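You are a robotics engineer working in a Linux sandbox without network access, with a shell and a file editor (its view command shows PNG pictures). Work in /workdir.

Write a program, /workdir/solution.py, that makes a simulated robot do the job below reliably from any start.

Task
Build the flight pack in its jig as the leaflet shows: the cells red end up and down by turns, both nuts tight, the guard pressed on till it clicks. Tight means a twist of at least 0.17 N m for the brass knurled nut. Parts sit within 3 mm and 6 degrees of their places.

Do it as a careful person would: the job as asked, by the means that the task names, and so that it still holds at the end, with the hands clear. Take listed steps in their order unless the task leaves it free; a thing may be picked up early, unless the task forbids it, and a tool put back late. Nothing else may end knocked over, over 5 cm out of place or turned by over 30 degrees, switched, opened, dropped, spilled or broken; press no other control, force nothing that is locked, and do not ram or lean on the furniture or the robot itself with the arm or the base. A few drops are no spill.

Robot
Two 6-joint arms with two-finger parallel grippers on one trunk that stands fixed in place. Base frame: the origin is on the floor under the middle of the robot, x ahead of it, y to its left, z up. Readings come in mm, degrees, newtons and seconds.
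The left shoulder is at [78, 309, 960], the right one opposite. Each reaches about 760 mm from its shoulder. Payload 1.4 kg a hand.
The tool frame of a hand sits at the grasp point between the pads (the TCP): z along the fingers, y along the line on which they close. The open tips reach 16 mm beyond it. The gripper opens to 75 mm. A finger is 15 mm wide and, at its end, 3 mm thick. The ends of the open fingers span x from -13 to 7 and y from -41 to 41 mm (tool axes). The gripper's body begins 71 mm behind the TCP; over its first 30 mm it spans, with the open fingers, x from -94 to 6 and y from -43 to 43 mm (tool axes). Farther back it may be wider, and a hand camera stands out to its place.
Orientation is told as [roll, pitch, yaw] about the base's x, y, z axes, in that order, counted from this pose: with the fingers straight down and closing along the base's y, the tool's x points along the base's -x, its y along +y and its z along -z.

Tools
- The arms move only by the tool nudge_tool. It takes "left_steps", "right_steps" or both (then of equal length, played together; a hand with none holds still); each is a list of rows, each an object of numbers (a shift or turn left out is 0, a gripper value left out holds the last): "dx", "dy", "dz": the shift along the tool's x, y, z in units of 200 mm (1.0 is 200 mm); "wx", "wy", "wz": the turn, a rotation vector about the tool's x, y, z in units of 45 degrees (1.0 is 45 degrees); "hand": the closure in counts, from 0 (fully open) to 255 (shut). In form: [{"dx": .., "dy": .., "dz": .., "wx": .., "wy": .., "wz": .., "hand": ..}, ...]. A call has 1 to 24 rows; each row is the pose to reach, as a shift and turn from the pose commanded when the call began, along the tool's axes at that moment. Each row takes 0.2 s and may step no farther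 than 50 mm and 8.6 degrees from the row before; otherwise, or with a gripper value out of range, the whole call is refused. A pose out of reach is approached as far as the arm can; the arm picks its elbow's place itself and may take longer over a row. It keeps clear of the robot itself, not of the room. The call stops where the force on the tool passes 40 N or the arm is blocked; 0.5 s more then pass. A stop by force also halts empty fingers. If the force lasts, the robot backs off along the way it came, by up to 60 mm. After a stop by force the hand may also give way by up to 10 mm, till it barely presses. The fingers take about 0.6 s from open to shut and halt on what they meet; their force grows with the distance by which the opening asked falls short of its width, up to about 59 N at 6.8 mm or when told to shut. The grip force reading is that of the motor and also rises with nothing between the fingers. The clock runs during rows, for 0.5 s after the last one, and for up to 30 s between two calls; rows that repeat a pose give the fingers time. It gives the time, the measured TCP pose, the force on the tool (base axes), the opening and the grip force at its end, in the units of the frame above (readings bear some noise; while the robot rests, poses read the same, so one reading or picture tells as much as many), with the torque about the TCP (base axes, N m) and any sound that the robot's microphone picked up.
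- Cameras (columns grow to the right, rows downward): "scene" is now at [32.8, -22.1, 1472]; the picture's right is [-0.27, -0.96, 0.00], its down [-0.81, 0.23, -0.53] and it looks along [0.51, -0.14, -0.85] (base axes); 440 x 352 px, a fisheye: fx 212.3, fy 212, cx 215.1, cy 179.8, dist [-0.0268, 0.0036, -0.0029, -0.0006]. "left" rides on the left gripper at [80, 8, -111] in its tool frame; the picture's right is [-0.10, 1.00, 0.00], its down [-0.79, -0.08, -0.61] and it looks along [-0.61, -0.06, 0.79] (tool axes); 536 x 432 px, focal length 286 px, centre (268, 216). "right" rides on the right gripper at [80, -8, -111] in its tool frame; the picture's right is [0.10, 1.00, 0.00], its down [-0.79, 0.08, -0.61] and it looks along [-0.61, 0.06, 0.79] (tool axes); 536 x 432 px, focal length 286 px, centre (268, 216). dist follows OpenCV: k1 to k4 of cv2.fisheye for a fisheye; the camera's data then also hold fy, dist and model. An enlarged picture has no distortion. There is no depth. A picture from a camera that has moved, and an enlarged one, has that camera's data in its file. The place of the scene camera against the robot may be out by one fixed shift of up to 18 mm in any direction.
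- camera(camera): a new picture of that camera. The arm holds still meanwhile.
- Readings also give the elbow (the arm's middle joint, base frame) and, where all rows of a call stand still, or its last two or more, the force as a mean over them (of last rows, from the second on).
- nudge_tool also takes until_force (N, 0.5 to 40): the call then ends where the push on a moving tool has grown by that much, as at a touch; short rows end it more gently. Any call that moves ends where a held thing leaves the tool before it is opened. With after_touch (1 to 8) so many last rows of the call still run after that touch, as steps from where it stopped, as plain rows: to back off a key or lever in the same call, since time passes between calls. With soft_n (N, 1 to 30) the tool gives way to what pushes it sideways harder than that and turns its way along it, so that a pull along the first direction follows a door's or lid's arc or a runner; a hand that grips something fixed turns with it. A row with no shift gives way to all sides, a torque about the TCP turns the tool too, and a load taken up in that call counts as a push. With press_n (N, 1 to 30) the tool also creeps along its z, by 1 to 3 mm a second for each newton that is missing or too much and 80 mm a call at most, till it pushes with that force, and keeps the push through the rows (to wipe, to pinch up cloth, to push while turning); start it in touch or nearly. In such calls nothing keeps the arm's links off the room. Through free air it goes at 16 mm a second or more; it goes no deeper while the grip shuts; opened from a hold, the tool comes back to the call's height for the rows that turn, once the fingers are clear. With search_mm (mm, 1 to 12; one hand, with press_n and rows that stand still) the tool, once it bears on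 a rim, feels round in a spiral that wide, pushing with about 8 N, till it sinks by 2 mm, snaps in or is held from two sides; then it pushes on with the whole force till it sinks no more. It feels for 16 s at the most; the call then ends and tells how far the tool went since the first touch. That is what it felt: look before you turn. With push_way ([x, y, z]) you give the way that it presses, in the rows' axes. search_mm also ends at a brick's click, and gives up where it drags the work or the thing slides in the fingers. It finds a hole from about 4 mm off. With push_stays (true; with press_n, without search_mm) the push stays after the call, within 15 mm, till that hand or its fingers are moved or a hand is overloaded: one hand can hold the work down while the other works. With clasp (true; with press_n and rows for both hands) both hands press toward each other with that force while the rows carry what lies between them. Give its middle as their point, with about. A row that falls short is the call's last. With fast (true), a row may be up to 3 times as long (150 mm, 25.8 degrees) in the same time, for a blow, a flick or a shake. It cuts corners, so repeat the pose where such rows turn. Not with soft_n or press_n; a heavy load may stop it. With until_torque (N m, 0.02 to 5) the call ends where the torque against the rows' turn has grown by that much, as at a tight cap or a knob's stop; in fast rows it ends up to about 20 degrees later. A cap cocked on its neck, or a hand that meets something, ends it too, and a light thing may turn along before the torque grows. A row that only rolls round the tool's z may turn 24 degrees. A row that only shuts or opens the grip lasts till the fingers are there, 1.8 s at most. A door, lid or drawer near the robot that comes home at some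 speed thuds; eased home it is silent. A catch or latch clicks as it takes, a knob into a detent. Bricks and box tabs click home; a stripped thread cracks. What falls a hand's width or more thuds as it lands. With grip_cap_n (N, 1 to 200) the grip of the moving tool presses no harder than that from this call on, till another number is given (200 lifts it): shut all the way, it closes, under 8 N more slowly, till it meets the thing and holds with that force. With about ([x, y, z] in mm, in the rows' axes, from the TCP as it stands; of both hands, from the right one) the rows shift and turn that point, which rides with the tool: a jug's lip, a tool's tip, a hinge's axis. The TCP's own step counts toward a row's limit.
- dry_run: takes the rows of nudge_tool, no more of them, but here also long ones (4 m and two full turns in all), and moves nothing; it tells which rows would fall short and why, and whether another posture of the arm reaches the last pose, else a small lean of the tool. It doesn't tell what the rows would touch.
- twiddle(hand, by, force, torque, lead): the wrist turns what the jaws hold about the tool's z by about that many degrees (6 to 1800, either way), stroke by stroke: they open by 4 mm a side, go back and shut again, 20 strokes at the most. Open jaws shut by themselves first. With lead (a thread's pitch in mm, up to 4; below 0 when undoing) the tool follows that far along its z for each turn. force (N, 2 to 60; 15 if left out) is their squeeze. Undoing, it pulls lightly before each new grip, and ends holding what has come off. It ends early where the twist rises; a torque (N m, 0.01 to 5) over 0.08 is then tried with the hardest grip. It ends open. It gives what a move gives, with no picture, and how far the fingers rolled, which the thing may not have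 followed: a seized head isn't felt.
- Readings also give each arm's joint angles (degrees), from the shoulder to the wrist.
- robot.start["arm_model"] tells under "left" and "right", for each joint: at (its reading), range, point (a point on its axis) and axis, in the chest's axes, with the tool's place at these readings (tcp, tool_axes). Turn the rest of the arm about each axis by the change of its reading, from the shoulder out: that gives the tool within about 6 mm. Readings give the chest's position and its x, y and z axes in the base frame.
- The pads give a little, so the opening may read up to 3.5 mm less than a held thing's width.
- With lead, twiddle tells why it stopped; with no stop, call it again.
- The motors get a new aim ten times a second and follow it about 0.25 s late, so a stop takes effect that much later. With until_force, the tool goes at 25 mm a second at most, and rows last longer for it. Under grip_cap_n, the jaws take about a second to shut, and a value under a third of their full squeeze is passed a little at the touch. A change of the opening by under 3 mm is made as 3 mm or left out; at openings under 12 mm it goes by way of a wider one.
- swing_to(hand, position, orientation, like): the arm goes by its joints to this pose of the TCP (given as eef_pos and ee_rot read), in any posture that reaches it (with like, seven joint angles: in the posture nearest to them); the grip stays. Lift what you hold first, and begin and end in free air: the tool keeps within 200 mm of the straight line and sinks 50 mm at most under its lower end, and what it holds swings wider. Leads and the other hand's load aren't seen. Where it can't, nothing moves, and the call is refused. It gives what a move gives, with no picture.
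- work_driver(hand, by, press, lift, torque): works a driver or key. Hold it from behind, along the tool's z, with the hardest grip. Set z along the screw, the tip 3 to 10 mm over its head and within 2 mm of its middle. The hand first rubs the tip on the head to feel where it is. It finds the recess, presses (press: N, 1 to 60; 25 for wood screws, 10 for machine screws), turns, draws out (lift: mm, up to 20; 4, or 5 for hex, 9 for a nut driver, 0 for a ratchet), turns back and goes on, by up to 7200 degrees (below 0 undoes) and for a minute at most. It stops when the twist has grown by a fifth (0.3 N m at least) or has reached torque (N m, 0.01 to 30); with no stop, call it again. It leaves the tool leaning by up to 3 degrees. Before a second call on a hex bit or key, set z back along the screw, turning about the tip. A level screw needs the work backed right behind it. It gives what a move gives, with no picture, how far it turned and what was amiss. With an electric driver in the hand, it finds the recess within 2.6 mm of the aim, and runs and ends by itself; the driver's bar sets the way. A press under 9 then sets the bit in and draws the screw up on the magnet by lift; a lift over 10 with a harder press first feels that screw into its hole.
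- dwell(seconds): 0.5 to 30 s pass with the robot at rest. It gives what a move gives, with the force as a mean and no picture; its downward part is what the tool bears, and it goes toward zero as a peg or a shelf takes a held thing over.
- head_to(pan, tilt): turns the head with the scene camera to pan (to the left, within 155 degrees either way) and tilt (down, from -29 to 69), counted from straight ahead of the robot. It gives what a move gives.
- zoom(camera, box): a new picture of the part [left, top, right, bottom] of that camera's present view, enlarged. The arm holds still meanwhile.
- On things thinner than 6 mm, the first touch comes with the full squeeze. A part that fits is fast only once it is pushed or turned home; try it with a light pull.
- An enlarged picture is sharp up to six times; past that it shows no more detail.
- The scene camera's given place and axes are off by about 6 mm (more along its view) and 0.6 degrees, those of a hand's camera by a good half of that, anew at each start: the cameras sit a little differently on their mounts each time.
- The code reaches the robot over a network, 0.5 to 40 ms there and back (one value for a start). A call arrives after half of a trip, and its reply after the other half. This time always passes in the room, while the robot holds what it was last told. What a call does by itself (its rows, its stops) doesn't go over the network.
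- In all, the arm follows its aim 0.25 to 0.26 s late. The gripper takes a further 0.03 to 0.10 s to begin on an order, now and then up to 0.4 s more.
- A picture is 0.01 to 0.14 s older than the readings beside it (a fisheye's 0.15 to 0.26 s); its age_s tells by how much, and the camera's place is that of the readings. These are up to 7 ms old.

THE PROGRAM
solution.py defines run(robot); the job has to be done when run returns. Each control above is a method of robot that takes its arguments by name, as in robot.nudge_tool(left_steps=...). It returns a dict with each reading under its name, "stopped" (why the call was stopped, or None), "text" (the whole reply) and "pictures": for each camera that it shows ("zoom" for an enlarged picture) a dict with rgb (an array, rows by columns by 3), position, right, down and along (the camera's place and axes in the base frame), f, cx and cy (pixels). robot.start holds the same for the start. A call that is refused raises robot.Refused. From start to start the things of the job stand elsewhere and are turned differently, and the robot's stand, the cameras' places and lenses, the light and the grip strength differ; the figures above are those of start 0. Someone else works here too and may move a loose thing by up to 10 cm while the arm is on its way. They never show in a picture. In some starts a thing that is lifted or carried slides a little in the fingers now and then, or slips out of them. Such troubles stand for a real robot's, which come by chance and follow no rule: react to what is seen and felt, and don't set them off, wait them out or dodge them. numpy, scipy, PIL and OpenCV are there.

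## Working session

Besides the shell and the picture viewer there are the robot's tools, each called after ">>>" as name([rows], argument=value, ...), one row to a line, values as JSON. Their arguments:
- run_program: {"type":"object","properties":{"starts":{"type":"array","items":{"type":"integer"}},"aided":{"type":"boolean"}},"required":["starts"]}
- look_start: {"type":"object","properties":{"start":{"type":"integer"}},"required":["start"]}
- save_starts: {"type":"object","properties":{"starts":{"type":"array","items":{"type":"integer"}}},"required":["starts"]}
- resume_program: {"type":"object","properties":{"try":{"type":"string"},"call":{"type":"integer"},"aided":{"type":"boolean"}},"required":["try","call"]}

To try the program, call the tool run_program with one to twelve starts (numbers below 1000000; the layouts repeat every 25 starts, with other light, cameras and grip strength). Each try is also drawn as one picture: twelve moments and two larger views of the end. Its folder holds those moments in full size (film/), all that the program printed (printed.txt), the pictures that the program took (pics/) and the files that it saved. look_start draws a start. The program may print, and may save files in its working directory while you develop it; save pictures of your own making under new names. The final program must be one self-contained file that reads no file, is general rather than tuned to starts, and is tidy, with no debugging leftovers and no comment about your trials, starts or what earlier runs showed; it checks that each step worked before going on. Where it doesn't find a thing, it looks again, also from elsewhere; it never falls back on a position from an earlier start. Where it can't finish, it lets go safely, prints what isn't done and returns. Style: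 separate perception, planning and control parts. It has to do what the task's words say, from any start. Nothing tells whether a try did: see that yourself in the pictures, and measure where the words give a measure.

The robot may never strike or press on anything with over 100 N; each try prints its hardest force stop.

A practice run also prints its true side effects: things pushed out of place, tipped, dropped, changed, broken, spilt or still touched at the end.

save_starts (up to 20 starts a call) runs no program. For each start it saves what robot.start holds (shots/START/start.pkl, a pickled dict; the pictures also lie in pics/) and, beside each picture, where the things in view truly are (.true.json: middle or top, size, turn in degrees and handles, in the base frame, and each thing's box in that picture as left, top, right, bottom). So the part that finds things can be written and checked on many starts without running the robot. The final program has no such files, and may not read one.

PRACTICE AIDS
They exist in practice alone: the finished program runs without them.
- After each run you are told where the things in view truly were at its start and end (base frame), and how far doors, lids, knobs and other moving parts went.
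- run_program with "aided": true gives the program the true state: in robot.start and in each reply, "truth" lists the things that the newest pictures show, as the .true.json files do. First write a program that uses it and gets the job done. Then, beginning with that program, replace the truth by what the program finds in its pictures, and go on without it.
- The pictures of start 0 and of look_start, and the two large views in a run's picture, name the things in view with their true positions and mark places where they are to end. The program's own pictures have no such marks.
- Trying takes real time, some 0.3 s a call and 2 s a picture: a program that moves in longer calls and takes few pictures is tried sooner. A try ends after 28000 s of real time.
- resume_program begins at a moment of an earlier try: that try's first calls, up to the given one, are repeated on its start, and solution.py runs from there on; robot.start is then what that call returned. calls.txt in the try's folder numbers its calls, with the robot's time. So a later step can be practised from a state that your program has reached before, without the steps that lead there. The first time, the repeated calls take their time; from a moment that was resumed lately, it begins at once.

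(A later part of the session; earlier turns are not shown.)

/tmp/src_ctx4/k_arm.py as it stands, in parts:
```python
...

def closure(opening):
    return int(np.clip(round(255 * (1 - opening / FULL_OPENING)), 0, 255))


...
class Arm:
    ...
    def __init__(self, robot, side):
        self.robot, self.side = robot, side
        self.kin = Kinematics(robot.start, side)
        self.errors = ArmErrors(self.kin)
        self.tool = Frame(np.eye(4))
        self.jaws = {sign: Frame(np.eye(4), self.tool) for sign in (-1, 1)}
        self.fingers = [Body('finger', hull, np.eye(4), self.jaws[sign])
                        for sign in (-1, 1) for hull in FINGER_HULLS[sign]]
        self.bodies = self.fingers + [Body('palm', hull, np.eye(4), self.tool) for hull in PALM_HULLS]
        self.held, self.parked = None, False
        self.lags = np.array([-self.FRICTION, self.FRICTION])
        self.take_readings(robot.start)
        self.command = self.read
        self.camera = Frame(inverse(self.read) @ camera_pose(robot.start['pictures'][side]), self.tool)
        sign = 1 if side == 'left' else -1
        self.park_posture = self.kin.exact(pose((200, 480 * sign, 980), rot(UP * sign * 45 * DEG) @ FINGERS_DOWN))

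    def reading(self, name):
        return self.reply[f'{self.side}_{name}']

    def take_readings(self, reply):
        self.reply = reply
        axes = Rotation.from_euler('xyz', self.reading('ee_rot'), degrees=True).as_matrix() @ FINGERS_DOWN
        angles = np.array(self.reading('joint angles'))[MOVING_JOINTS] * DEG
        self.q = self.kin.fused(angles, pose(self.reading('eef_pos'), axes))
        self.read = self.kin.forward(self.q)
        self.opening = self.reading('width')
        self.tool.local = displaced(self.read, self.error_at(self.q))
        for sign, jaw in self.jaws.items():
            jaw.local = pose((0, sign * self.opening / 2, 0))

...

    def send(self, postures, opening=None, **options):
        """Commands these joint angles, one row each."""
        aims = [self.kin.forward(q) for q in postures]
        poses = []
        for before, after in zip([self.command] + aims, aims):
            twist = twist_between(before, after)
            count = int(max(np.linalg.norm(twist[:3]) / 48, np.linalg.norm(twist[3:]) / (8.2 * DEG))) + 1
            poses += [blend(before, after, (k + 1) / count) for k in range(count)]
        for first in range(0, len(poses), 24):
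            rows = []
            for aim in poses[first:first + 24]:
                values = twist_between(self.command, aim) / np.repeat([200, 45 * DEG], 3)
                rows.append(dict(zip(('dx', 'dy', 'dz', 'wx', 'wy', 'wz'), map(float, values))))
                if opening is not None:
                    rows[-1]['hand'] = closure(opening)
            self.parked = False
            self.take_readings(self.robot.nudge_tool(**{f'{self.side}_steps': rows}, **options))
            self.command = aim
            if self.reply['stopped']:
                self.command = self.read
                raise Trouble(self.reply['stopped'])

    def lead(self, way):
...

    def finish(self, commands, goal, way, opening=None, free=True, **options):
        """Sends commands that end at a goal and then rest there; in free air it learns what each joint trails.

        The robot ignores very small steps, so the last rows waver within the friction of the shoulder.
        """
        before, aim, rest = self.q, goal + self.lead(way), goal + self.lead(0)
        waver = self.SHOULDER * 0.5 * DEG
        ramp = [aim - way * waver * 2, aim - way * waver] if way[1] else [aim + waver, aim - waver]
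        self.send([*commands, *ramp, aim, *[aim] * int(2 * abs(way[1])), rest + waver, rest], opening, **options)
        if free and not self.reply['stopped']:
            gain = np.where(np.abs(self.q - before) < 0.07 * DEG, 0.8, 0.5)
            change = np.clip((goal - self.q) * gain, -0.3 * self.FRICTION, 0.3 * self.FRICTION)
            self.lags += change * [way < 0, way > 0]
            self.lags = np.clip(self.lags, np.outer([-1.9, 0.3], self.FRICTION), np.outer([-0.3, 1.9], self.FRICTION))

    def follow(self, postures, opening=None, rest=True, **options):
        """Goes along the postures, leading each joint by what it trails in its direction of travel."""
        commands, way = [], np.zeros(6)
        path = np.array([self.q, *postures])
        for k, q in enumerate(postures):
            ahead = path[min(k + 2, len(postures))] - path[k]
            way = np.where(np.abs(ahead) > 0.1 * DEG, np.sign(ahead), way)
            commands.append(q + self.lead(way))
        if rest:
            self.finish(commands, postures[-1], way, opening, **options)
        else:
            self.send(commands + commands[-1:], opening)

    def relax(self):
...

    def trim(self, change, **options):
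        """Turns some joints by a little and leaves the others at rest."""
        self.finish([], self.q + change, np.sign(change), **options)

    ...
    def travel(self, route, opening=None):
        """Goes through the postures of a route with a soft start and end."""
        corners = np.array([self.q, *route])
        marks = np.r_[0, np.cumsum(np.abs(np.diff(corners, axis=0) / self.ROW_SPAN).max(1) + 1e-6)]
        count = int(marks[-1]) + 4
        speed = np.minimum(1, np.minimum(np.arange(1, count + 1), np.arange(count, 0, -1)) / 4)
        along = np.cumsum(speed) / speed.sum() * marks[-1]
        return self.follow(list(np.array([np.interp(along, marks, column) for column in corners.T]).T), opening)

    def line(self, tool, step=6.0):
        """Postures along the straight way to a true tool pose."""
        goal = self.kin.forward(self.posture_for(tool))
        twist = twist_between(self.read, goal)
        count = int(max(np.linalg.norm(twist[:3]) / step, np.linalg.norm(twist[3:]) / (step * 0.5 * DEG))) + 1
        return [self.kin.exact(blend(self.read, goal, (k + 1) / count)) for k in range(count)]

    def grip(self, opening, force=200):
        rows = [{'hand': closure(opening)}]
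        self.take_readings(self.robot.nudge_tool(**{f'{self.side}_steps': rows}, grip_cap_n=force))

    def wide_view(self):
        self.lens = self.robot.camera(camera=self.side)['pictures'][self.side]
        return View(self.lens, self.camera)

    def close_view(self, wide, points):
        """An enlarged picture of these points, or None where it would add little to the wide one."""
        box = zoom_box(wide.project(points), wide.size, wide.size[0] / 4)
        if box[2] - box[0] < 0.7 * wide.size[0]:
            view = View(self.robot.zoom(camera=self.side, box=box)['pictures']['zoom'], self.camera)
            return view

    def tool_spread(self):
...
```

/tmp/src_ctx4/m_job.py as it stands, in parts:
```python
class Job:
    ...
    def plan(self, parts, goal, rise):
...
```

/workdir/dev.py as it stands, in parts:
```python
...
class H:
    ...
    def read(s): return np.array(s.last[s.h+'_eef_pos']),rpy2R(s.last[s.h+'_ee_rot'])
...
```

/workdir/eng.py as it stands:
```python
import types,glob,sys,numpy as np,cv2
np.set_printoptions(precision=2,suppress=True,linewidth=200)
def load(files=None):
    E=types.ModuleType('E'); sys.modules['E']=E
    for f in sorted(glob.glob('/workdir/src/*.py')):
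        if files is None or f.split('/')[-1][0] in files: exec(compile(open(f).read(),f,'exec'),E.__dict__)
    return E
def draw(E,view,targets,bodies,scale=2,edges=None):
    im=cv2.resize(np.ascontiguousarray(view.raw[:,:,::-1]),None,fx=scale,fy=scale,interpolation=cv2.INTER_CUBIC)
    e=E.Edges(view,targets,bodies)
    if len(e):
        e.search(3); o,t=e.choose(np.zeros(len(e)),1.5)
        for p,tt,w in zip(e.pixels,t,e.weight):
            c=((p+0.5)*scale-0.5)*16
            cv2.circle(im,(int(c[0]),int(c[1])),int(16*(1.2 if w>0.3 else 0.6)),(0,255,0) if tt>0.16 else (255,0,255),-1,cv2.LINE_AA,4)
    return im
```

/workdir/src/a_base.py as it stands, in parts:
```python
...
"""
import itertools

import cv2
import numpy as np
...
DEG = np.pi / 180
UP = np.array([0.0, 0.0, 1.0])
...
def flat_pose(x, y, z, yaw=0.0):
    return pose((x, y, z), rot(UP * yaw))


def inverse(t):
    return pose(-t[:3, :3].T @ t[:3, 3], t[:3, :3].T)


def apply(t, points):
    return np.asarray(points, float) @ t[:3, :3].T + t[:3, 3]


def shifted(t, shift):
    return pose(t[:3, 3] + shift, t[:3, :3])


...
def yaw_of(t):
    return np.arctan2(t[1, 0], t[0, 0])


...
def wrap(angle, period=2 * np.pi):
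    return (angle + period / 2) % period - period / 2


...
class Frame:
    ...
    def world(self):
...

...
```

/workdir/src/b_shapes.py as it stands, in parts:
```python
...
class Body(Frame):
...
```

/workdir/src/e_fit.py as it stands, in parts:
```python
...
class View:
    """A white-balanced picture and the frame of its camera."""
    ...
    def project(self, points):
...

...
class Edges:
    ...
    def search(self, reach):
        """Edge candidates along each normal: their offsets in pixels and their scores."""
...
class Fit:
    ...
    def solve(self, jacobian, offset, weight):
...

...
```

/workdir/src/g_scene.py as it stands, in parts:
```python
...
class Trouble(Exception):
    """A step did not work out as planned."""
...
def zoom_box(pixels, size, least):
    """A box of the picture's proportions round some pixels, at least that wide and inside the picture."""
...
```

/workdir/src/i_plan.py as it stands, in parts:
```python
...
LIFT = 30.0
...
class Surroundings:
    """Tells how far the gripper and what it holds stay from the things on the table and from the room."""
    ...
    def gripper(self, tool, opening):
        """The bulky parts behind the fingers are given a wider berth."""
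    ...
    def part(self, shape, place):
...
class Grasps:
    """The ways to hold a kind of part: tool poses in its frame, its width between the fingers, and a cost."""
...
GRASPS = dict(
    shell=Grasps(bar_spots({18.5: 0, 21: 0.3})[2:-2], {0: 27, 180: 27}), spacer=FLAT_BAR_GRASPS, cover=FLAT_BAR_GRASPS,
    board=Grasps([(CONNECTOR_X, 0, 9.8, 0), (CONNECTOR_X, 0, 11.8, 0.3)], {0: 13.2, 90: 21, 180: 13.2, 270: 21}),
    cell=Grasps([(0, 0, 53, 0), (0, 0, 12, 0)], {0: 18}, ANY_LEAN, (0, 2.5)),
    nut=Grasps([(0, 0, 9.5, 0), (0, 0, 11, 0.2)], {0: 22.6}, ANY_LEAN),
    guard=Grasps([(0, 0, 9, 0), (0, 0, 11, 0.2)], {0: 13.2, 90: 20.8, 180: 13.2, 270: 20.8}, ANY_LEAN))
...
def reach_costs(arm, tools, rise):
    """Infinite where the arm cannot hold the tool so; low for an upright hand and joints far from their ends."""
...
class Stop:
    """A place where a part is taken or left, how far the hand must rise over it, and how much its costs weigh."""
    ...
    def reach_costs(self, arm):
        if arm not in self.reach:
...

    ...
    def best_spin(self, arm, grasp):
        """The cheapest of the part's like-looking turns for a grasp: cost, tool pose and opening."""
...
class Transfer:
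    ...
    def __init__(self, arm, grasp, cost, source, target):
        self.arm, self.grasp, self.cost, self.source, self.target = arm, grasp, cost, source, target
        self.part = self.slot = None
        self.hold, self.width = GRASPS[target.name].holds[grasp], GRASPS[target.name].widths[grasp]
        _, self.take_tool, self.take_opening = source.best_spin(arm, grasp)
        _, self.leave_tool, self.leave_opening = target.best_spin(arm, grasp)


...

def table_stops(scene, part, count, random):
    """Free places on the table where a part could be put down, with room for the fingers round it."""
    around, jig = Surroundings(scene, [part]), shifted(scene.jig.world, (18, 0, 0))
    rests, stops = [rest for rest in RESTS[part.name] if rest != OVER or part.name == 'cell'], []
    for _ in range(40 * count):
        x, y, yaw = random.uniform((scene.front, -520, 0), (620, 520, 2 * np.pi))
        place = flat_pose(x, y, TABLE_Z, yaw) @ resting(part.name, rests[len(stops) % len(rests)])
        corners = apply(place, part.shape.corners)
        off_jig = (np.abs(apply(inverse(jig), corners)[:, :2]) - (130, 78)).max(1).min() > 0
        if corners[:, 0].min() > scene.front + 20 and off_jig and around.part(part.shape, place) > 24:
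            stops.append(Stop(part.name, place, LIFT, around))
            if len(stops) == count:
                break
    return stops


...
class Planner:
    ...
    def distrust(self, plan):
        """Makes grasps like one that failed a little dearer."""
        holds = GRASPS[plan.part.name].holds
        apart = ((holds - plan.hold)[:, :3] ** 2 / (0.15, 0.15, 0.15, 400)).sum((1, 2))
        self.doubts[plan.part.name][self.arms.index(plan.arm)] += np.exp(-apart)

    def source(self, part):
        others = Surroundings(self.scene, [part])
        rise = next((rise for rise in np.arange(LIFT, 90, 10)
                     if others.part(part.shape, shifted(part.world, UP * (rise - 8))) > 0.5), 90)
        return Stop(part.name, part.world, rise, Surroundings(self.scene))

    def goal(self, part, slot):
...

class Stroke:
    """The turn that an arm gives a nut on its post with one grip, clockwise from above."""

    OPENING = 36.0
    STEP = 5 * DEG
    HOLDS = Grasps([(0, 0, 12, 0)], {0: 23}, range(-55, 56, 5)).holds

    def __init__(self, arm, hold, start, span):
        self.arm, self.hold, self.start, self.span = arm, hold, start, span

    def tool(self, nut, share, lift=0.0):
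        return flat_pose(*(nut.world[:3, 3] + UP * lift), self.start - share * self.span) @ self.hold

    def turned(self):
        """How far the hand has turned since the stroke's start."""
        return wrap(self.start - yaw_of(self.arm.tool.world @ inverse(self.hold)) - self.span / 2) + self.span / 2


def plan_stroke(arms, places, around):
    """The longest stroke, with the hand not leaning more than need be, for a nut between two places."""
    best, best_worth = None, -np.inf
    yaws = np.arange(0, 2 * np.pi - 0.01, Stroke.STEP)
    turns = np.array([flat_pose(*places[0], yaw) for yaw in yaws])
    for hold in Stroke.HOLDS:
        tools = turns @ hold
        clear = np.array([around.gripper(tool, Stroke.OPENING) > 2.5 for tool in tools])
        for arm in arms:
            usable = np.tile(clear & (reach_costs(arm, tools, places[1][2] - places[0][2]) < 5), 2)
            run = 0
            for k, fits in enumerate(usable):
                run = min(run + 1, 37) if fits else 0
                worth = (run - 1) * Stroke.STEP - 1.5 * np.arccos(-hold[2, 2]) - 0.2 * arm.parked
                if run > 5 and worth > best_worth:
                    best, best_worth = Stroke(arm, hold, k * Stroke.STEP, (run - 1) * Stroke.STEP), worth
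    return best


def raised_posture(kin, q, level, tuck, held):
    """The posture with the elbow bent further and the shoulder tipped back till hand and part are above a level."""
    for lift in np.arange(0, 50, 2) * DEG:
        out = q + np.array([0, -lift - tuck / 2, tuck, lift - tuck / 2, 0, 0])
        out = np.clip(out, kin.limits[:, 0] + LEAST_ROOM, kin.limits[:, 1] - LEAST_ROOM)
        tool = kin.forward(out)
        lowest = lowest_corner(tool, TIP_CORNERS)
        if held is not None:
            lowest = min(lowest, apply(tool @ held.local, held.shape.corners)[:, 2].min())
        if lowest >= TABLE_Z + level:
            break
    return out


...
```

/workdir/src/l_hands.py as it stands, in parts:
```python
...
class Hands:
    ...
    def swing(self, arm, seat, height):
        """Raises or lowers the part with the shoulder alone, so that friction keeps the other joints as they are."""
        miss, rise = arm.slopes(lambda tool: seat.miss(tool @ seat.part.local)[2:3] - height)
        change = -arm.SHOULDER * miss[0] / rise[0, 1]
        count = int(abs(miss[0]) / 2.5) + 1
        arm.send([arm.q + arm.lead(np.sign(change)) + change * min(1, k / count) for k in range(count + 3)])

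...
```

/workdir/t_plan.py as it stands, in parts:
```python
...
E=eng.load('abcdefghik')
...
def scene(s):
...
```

```bash
cd /workdir; cat > /tmp/t_st.py <<'E'
import sys; sys.path.insert(0,'/workdir')
from t_plan import *
for s in (0,7,18,2):
    sc,arms=scene(s)
    if s==0: print(np.degrees(arms[0].kin.limits).round().tolist())
    sc.bodies=[b for b in sc.bodies if b.name in('jig','rack','stand')]
    shell=E.Body('shell',E.SHAPES['shell'],E.SHELL_SLOT.local,sc.jig); sc.bodies.append(shell)
    for sl in E.CELL_SLOTS+E.PLATE_SLOTS: sc.bodies.append(E.Body(sl.name,E.SHAPES[sl.name],sl.local,shell))
    around=E.Surroundings(sc)
    for x in E.POSTS:
        p=E.apply(shell.world,(x,0,81)); yaws=np.arange(72)*5*E.DEG
        turns=np.array([E.flat_pose(*p,y) for y in yaws])
        for arm in arms:
            row=[]
            for lean in range(10,61,5):
                hold=E.Grasps([(0,0,12,0)],{0:23},[lean]).holds[0]; tools=turns@hold
                clear=np.array([around.gripper(t,36)>2.5 for t in tools]); c=E.reach_costs(arm,tools,16)
                row.append('%d:%d/%d/%d'%(lean,5*(np.isfinite(c)).sum(),5*(c<5).sum(),5*((c<5)&clear).sum()))
            print(s,x,arm.side[0],*row)
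E
python /tmp/t_st.py
```

```text
[[-148.0, 173.0], [-88.0, 118.0], [2.0, 175.0], [-88.0, 88.0], [2.0, 178.0], [-118.0, 118.0]]
0 -75.0 l 10:0/0/0 15:0/0/0 20:0/0/0 25:0/0/0 30:0/0/0 35:0/0/0 40:0/0/0 45:0/0/0 50:0/0/0 55:5/0/0 60:0/0/0
0 -75.0 r 10:0/0/0 15:0/0/0 20:0/0/0 25:0/0/0 30:15/15/15 35:15/15/15 40:20/20/20 45:20/20/10 50:20/20/10 55:20/15/5 60:20/0/0
0 75.0 l 10:0/0/0 15:0/0/0 20:0/0/0 25:0/0/0 30:0/0/0 35:0/0/0 40:0/0/0 45:0/0/0 50:0/0/0 55:0/0/0 60:0/0/0
0 75.0 r 10:40/40/40 15:40/40/40 20:45/45/45 25:45/45/45 30:50/50/50 35:50/50/50 40:50/50/50 45:50/50/35 50:50/50/30 55:45/35/20 60:35/0/0
7 -75.0 l 10:15/15/15 15:30/30/30 20:30/30/30 25:35/35/35 30:35/35/35 35:35/35/35 40:40/40/40 45:40/40/40 50:35/35/35 55:35/30/30 60:30/0/0
7 -75.0 r 10:0/0/0 15:0/0/0 20:0/0/0 25:0/0/0 30:0/0/0 35:0/0/0 40:0/0/0 45:0/0/0 50:0/0/0 55:0/0/0 60:0/0/0
7 75.0 l 10:0/0/0 15:0/0/0 20:0/0/0 25:0/0/0 30:0/0/0 35:0/0/0 40:0/0/0 45:5/5/5 50:5/5/0 55:5/0/0 60:0/0/0
7 75.0 r 10:0/0/0 15:0/0/0 20:0/0/0 25:10/10/10 30:10/10/10 35:25/25/25 40:25/25/25 45:20/20/20 50:20/20/20 55:20/20/20 60:20/0/0
18 -75.0 l 10:0/0/0 15:0/0/0 20:0/0/0 25:15/15/15 30:15/15/15 35:20/20/20 40:25/25/25 45:25/25/25 50:20/20/20 55:20/20/20 60:20/0/0
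18 -75.0 r 10:0/0/0 15:0/0/0 20:0/0/0 25:0/0/0 30:0/0/0 35:0/0/0 40:5/5/5 45:5/5/5 50:5/5/0 55:5/0/0 60:0/0/0
18 75.0 l 10:0/0/0 15:0/0/0 20:0/0/0 25:0/0/0 30:0/0/0 35:0/0/0 40:0/0/0 45:0/0/0 50:0/0/0 55:0/0/0 60:0/0/0
18 75.0 r 10:20/20/20 15:30/30/30 20:35/35/35 25:40/40/40 30:40/40/40 35:40/40/40 40:40/40/40 45:40/40/35 50:40/40/30 55:40/35/30 60:40/0/0
2 -75.0 l 10:20/20/20 15:25/25/25 20:35/35/35 25:35/35/35 30:40/40/40 35:40/40/40 40:40/40/40 45:40/40/40 50:40/40/40 55:35/30/30 60:30/0/0
2 -75.0 r 10:0/0/0 15:0/0/0 20:0/0/0 25:0/0/0 30:0/0/0 35:0/0/0 40:0/0/0 45:0/0/0 50:0/0/0 55:0/0/0 60:0/0/0
2 75.0 l 10:0/0/0 15:0/0/0 20:0/0/0 25:0/0/0 30:0/0/0 35:0/0/0 40:0/0/0 45:5/5/5 50:10/10/5 55:0/0/0 60:0/0/0
2 75.0 r 10:0/0/0 15:0/0/0 20:10/10/10 25:10/10/10 30:20/20/20 35:25/25/25 40:25/25/25 45:20/20/20 50:20/20/20 55:20/20/20 60:20/0/0
```

```bash
cd /workdir; cat > /tmp/t_st.py <<'E'
import sys; sys.path.insert(0,'/workdir')
from t_plan import *
for s in (7,):
    sc,arms=scene(s)
    shell=E.Body('shell',E.SHAPES['shell'],E.SHELL_SLOT.local,sc.jig)
    for x,arm in zip(E.POSTS,arms):
        p=E.apply(shell.world,(x,0,81)); yaws=np.arange(-12,13)*10*E.DEG
        print(p,arm.kin.base, arm.kin.wrist)
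        turns=np.array([E.flat_pose(*p,y) for y in yaws])
        for lean in range(0,61,10):
            hold=E.Grasps([(0,0,12,0)],{0:23},[lean]).holds[0]; tools=turns@hold
            print(lean,np.degrees(arm.kin.solve(tools)[1]).round().astype(int), E.reach_costs(arm,tools,16).round(0)[8:17])
E
python /tmp/t_st.py
```

```text
[557.59 110.27 827.  ] [ 59.88 300.02 919.2 ] [ -44.05    0.06 -166.31]
0 [-10 -14 -17 -20 -23 -26 -28 -30 -32 -33 -33 -32 -32 -30 -28 -26 -23 -20 -16 -13 -10  -3   1  -9 -20] [inf inf inf inf inf inf inf inf inf]
10 [ -8 -15 -22 -28 -34 -40 -44 -48 -51 -52 -53 -52 -50 -47 -44 -39 -33 -27 -21 -14  -7   6   4  -7 -18] [inf inf inf inf inf inf inf inf inf]
20 [ -8 -17 -27 -37 -45 -53 -60 -66 -70 -72 -73 -72 -69 -65 -59 -52 -44 -35 -25 -16  -1  11   6  -5 -17] [inf inf inf inf inf inf inf inf inf]
30 [ -8 -21 -33 -46 -57 -67 -76 -82 -87 -90 -91 -90 -87 -81 -74 -65 -55 -43 -31 -18   0  14   8  -5 -17] [inf inf inf inf inf inf inf inf inf]
40 [  -9  -25  -40  -55  -68  -80  -90  -98 -104 -107 -108 -107 -103  -97  -89  -78  -66  -52  -38  -22   -2   15    8   -5  -18] [inf inf inf inf inf inf inf inf inf]
50 [ -11  -30  -48  -64  -79  -92 -103 -112 -118 -122 -123 -122 -118 -111 -102  -90  -77  -62  -45  -27   -8   16    7   -8  -21] [inf inf inf inf inf inf inf inf inf]
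60 [ -15  -37  -56  -74  -90 -104 -115 -124 -131 -135 -136 -134 -130 -123 -113 -101  -87  -71  -53  -33  -11   16    5  -13  -27] [inf inf inf inf inf inf inf inf inf]
[557.76 -39.73 827.  ] [  60.12 -299.98  919.2 ] [ -43.99    0.06 -166.33]
0 [-27 -16 -14 -17 -20 -24 -27 -31 -34 -37 -40 -43 -45 -46 -47 -47 -47 -45 -44 -42 -39 -36 -33 -29 -26] [inf inf inf inf inf inf inf inf inf]
10 [-25 -14  -4  -9 -15 -22 -29 -36 -43 -49 -55 -60 -64 -66 -68 -68 -67 -65 -62 -58 -52 -46 -40 -33 -26] [inf inf inf inf inf inf inf inf inf]
20 [-25 -13  -2   5 -12 -22 -32 -42 -52 -62 -70 -77 -82 -86 -88 -89 -87 -84 -80 -73 -66 -57 -48 -38 -27] [inf inf inf inf inf inf inf inf inf]
30 [ -25  -13   -1   11   -9  -22  -36  -49  -62  -74  -84  -93 -100 -105 -108 -108 -107 -103  -97  -89  -79  -68  -56  -43  -29] [inf inf inf inf inf inf inf inf inf]
40 [ -27  -15   -2   11   -7  -24  -40  -57  -72  -86  -98 -108 -117 -122 -125 -126 -124 -120 -113 -104  -93  -80  -65  -49  -32] [inf inf inf inf inf inf inf inf inf]
50 [ -30  -18   -4   11   -3  -26  -46  -65  -82  -98 -111 -122 -131 -138 -141 -142 -140 -135 -127 -117 -105  -91  -74  -56  -37] [inf inf inf inf inf inf inf inf inf]
60 [ -35  -24   -9    9   -7  -31  -53  -74  -92 -109 -123 -135 -144 -150 -154 -155 -152 -147 -140 -129 -116 -101  -84  -64  -43] [inf inf inf inf inf inf inf inf inf]
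```

```bash
cd /workdir; cat > /tmp/t_st.py <<'E'
import sys; sys.path.insert(0,'/workdir')
from t_plan import *
for s in (0,7,18):
    sc,arms=scene(s)
    sc.bodies=[b for b in sc.bodies if b.name in('jig','rack','stand')]
    shell=E.Body('shell',E.SHAPES['shell'],E.SHELL_SLOT.local,sc.jig); sc.bodies.append(shell)
    for sl in E.CELL_SLOTS+E.PLATE_SLOTS: sc.bodies.append(E.Body(sl.name,E.SHAPES[sl.name],sl.local,shell))
    around=E.Surroundings(sc)
    for x in E.POSTS:
        p=E.apply(shell.world,(x,0,81)); yaws=np.arange(72)*5*E.DEG
        turns=np.array([E.flat_pose(*p,y) for y in yaws])
        for arm in arms:
            row=[]
            for lean in range(20,61,5):
                hold=E.Grasps([(0,0,12,0)],{0:23},[-lean]).holds[0]; tools=turns@hold
                clear=np.array([around.gripper(t,36)>2.5 for t in tools]); c=E.reach_costs(arm,tools,6)
                row.append('%d:%d/%d/%d'%(lean,5*(np.isfinite(c)).sum(),5*(c<5).sum(),5*((c<5)&clear).sum()))
            print(s,x,arm.side[0],*row)
E
python /tmp/t_st.py
```

```text
0 -75.0 l 20:0/0/0 25:0/0/0 30:0/0/0 35:65/65/65 40:90/90/90 45:100/100/100 50:110/110/110 55:120/115/115 60:125/0/0
0 -75.0 r 20:0/0/0 25:50/50/50 30:90/90/90 35:110/110/110 40:120/120/120 45:130/130/130 50:130/130/130 55:140/130/115 60:140/0/0
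0 75.0 l 20:0/0/0 25:0/0/0 30:0/0/0 35:0/0/0 40:0/0/0 45:0/0/0 50:0/0/0 55:20/0/0 60:55/0/0
0 75.0 r 20:150/150/150 25:160/160/160 30:160/160/160 35:160/160/160 40:160/160/160 45:160/160/160 50:160/160/160 55:160/160/160 60:160/0/0
7 -75.0 l 20:105/105/105 25:130/130/130 30:140/140/140 35:145/145/145 40:150/150/150 45:150/150/150 50:155/155/155 55:155/150/150 60:155/0/0
7 -75.0 r 20:0/0/0 25:0/0/0 30:0/0/0 35:0/0/0 40:0/0/0 45:55/55/55 50:75/75/75 55:90/85/75 60:100/0/0
7 75.0 l 20:0/0/0 25:0/0/0 30:0/0/0 35:65/65/65 40:85/85/85 45:100/100/100 50:110/110/110 55:115/115/95 60:125/0/0
7 75.0 r 20:0/0/0 25:70/70/70 30:100/100/100 35:120/120/120 40:130/130/130 45:130/130/130 50:140/140/140 55:140/140/140 60:140/0/0
18 -75.0 l 20:0/0/0 25:65/65/65 30:100/100/100 35:115/115/115 40:125/125/125 45:130/130/130 50:135/135/135 55:140/135/135 60:140/0/0
18 -75.0 r 20:0/0/0 25:0/0/0 30:0/0/0 35:70/70/70 40:90/90/90 45:105/105/105 50:115/115/115 55:120/115/95 60:125/0/0
18 75.0 l 20:0/0/0 25:0/0/0 30:0/0/0 35:0/0/0 40:0/0/0 45:55/55/55 50:75/75/75 55:85/85/75 60:95/0/0
18 75.0 r 20:115/115/115 25:135/135/135 30:145/145/145 35:145/145/145 40:155/155/155 45:155/155/155 50:155/155/155 55:155/155/155 60:155/0/0
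```

```bash
cd /workdir; cp -r src /tmp/src_ctx5; python - <<'E'
import re
p='src/k_arm.py'; s=open(p).read()
s=s.replace("""        self.held, self.parked = None, False
""","""        self.held, self.parked, self.shut, self.clicks = None, False, False, 0
""")
s=s.replace("""        self.opening = self.reading('width')
""","""        self.opening = self.reading('width')
        self.clicks += bool(re.search('heard.*(snap|click)', reply['text']))
""")
s=s.replace("""    def send(self, postures, opening=None, **options):
        \"\"\"Commands these joint angles, one row each.\"\"\"
""","""    def nudge(self, rows, **options):
        self.parked = False
        self.shut = rows[-1]['hand'] == closure(0) if 'hand' in rows[-1] else self.shut
        self.take_readings(self.robot.nudge_tool(**{f'{self.side}_steps': rows}, **options))
        stop = self.reply['stopped']
        if stop:
            self.command = self.read
            raise Slip(stop) if 'left the tool' in stop else Stall(stop) if 'torque' in stop else Trouble(stop)

    def send(self, postures, opening=None, **options):
        \"\"\"Commands these joint angles, one row each.\"\"\"
""")
s=s.replace("""            self.parked = False
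            self.take_readings(self.robot.nudge_tool(**{f'{self.side}_steps': rows}, **options))
            self.command = aim
            if self.reply['stopped']:
                self.command = self.read
                raise Trouble(self.reply['stopped'])
""","""            self.nudge(rows, **options)
            self.command = aim

    def anchor(self):
        \"\"\"Makes the present pose the commanded one.\"\"\"
        self.command = self.read
        self.take_readings(self.robot.swing_to(hand=self.side, position=self.reading('eef_pos'),
                                               orientation=self.reading('ee_rot'), like=self.reading('joint angles')))

    def wait(self, seconds):
        self.take_readings(self.robot.dwell(seconds=seconds))
""")
s=s.replace("""    def finish(self, commands, goal, way, opening=None, free=True, **options):
        \"\"\"Sends commands that end at a goal and then rest there; in free air it learns what each joint trails.
""","""    def finish(self, commands, goal, way, opening=None):
        \"\"\"Sends commands that end at a goal and then rest there, and learns what each joint trails.
""")
s=s.replace("""rest + waver, rest], opening, **options)
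        if free and not self.reply['stopped']:
            gain = np.where(np.abs(self.q - before) < 0.07 * DEG, 0.8, 0.5)
            change = np.clip((goal - self.q) * gain, -0.3 * self.FRICTION, 0.3 * self.FRICTION)
            self.lags += change * [way < 0, way > 0]
            self.lags = np.clip(self.lags, np.outer([-1.9, 0.3], self.FRICTION), np.outer([-0.3, 1.9], self.FRICTION))
""","""rest + waver, rest], opening)
        gain = np.where(np.abs(self.q - before) < 0.07 * DEG, 0.8, 0.5)
        change = np.clip((goal - self.q) * gain, -0.3 * self.FRICTION, 0.3 * self.FRICTION)
        self.lags += change * [way < 0, way > 0]
        self.lags = np.clip(self.lags, np.outer([-1.9, 0.3], self.FRICTION), np.outer([-0.3, 1.9], self.FRICTION))
""")
s=s.replace("""            self.finish(commands, postures[-1], way, opening, **options)
        else:
            self.send(commands + commands[-1:], opening)
""","""            self.finish(commands, postures[-1], way, opening)
        else:
            self.send(commands + commands[-1:], opening, **options)
""")
s=s.replace("""    def trim(self, change, **options):""","""    def trim(self, change):""").replace("np.sign(change), **options)","np.sign(change))")
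s=s.replace("""        return self.follow(list(np.array([np.interp(along, marks, column) for column in corners.T]).T), opening)
""","""        self.follow(list(np.array([np.interp(along, marks, column) for column in corners.T]).T), opening)
        if np.abs(self.q - route[-1]).max() > 4 * DEG:
            self.anchor()
            raise Trouble(f'the {self.side} arm did not get where it was sent')
""")
s=s.replace("""    def grip(self, opening, force=200):
        rows = [{'hand': closure(opening)}]
        self.take_readings(self.robot.nudge_tool(**{f'{self.side}_steps': rows}, grip_cap_n=force))
""","""    def rise(self, height):
        self.follow(self.line(shifted(self.tool.world, UP * height)))

    def grip(self, opening, force=200):
        self.nudge([{'hand': closure(opening)}], grip_cap_n=force)

    def press(self, force):
        \"\"\"Lets the robot creep straight down till it pushes with that force.\"\"\"
        self.nudge([{'dz': 0.0}] * 15, press_n=force, push_way=[float(v) for v in -self.tool.world[2, :3]])
        self.anchor()
""")
s=s.replace("""        self.lens = self.robot.camera(camera=self.side)['pictures'][self.side]
        return View(self.lens, self.camera)
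""","""        return View(self.robot.camera(camera=self.side)['pictures'][self.side], self.camera)
""")
s=s.replace("""    def close_view(self, wide, points):
        \"\"\"An enlarged picture of these points, or None where it would add little to the wide one.\"\"\"
        box = zoom_box(wide.project(points), wide.size, wide.size[0] / 4)
        if box[2] - box[0] < 0.7 * wide.size[0]:
            view = View(self.robot.zoom(camera=self.side, box=box)['pictures']['zoom'], self.camera)
            return view
""","""    def close_views(self, wide, points):
        \"\"\"An enlarged picture of these points, or none where it would add little to the wide one.\"\"\"
        box = zoom_box(wide.project(points), wide.size, wide.size[0] / 4)
        if box[2] - box[0] > 0.7 * wide.size[0]:
            return []
        return [View(self.robot.zoom(camera=self.side, box=box)['pictures']['zoom'], self.camera)]
""")
s=s.replace("""def closure(opening):""","""class Slip(Trouble):
    \"\"\"The fingers lost their hold.\"\"\"


class Stall(Trouble):
    \"\"\"The twist against a turn has grown to the limit that was set.\"\"\"


def closure(opening):""")
open(p,'w').write(s)

p='src/a_base.py'; s=open(p).read()
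s=s.replace("import itertools\n","import itertools\nimport re\n")
open(p,'w').write(s)

p='src/i_plan.py'; s=open(p).read()
s=s.replace("""        self.hold, self.width = GRASPS[target.name].holds[grasp], GRASPS[target.name].widths[grasp]
        _, self.take_tool, self.take_opening = source.best_spin(arm, grasp)
        _, self.leave_tool, self.leave_opening = target.best_spin(arm, grasp)
""","""        self.width = GRASPS[target.name].widths[grasp]
        _, take_tool, self.take_opening = source.best_spin(arm, grasp)
        _, leave_tool, self.leave_opening = target.best_spin(arm, grasp)
        self.hold = inverse(source.place) @ take_tool
        self.place = leave_tool @ inverse(self.hold)
""")
s=s.replace("""        apart = ((holds - plan.hold)[:, :3]""","""        apart = ((holds - holds[plan.grasp])[:, :3]""")
s=s.replace("""        others = Surroundings(self.scene, [part])
        rise = next((rise for rise in np.arange(LIFT, 90, 10)
                     if others.part(part.shape, shifted(part.world, UP * (rise - 8))) > 0.5), 90)
        return Stop(part.name, part.world, rise, Surroundings(self.scene))
""","""        return Stop(part.name, part.world, clear_rise(self.scene, part), Surroundings(self.scene))
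""")
s=s.replace("""def table_stops(scene""","""def clear_rise(scene, part):
    \"\"\"How far a part has to be lifted to come free of what is round it.\"\"\"
    others = Surroundings(scene, [part])
    return next((rise for rise in np.arange(LIFT, 90, 10)
                 if others.part(part.shape, shifted(part.world, UP * (rise - 8))) > 0.5), 90)


def table_stops(scene""")
a=s.index("class Stroke:"); b=s.index("def raised_posture")
s=s[:a]+'''class Stroke:
    """The turn that an arm gives a nut on its post with one grip, clockwise from above."""

    OPENING = 36.0
    STEP, LONGEST = 5 * DEG, 170 * DEG
    HOLDS = Grasps([(0, 0, 12.5, 0)], {0: 23}, range(-55, 56, 5)).holds

    def __init__(self, arm, nut, hold, start, span):
        self.arm, self.nut, self.hold, self.start, self.span = arm, nut, hold, start, span

    def tool(self, angle, lift=0.0):
        return flat_pose(*(self.nut.world[:3, 3] + UP * lift), self.start - angle) @ self.hold

    def angles(self, end):
        return np.linspace(0, end, int(end / (8 * DEG)) + 2)

    def turned(self):
        """How far the hand has turned since the stroke's start."""
        return wrap(self.start - yaw_of(self.arm.tool.world @ inverse(self.hold)) - self.span / 2) + self.span / 2


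def plan_stroke(arms, nut, around):
    """The longest stroke for a nut on its post, with the hand not leaning more than need be."""
    best, best_worth = None, -np.inf
    seat = apply(nut.parent.world, (nut.local[0, 3], 0, COVER_TOP))
    turns = np.array([flat_pose(*seat, yaw) for yaw in np.arange(0, 2 * np.pi - 0.01, Stroke.STEP)])
    for hold in Stroke.HOLDS:
        tools = turns @ hold
        clear = np.array([around.gripper(tool, Stroke.OPENING) > 2 for tool in tools])
        for arm in arms:
            span = -Stroke.STEP
            for k, fits in enumerate(np.tile(clear & (reach_costs(arm, tools, 16) < 4), 2)):
                span = min(span + Stroke.STEP, Stroke.LONGEST) if fits else -Stroke.STEP
                worth = np.log(max(span, 0.01)) - 0.8 * np.arccos(-hold[2, 2]) - 0.05 * arm.parked
                if span > 25 * DEG and worth > best_worth:
                    best, best_worth = Stroke(arm, nut, hold, k * Stroke.STEP, span), worth
    if best is None:
        raise Trouble('the nut is out of reach')
    return best


'''+s[b:]
open(p,'w').write(s)
E
git diff --stat 2>/dev/null; grep -n "take_tool\|leave_tool" src/*.py
```

```text
src/i_plan.py:173:        _, take_tool, self.take_opening = source.best_spin(arm, grasp)
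src/i_plan.py:174:        _, leave_tool, self.leave_opening = target.best_spin(arm, grasp)
src/i_plan.py:175:        self.hold = inverse(source.place) @ take_tool
src/i_plan.py:176:        self.place = leave_tool @ inverse(self.hold)
src/l_hands.py:173:        hold = inverse(part.world) @ plan.take_tool
src/l_hands.py:174:        self.fly(arm, arm.posture_for(shifted(plan.take_tool, UP * rise)), plan.take_opening)
src/l_hands.py:189:        return plan.leave_tool @ inverse(hold)
```

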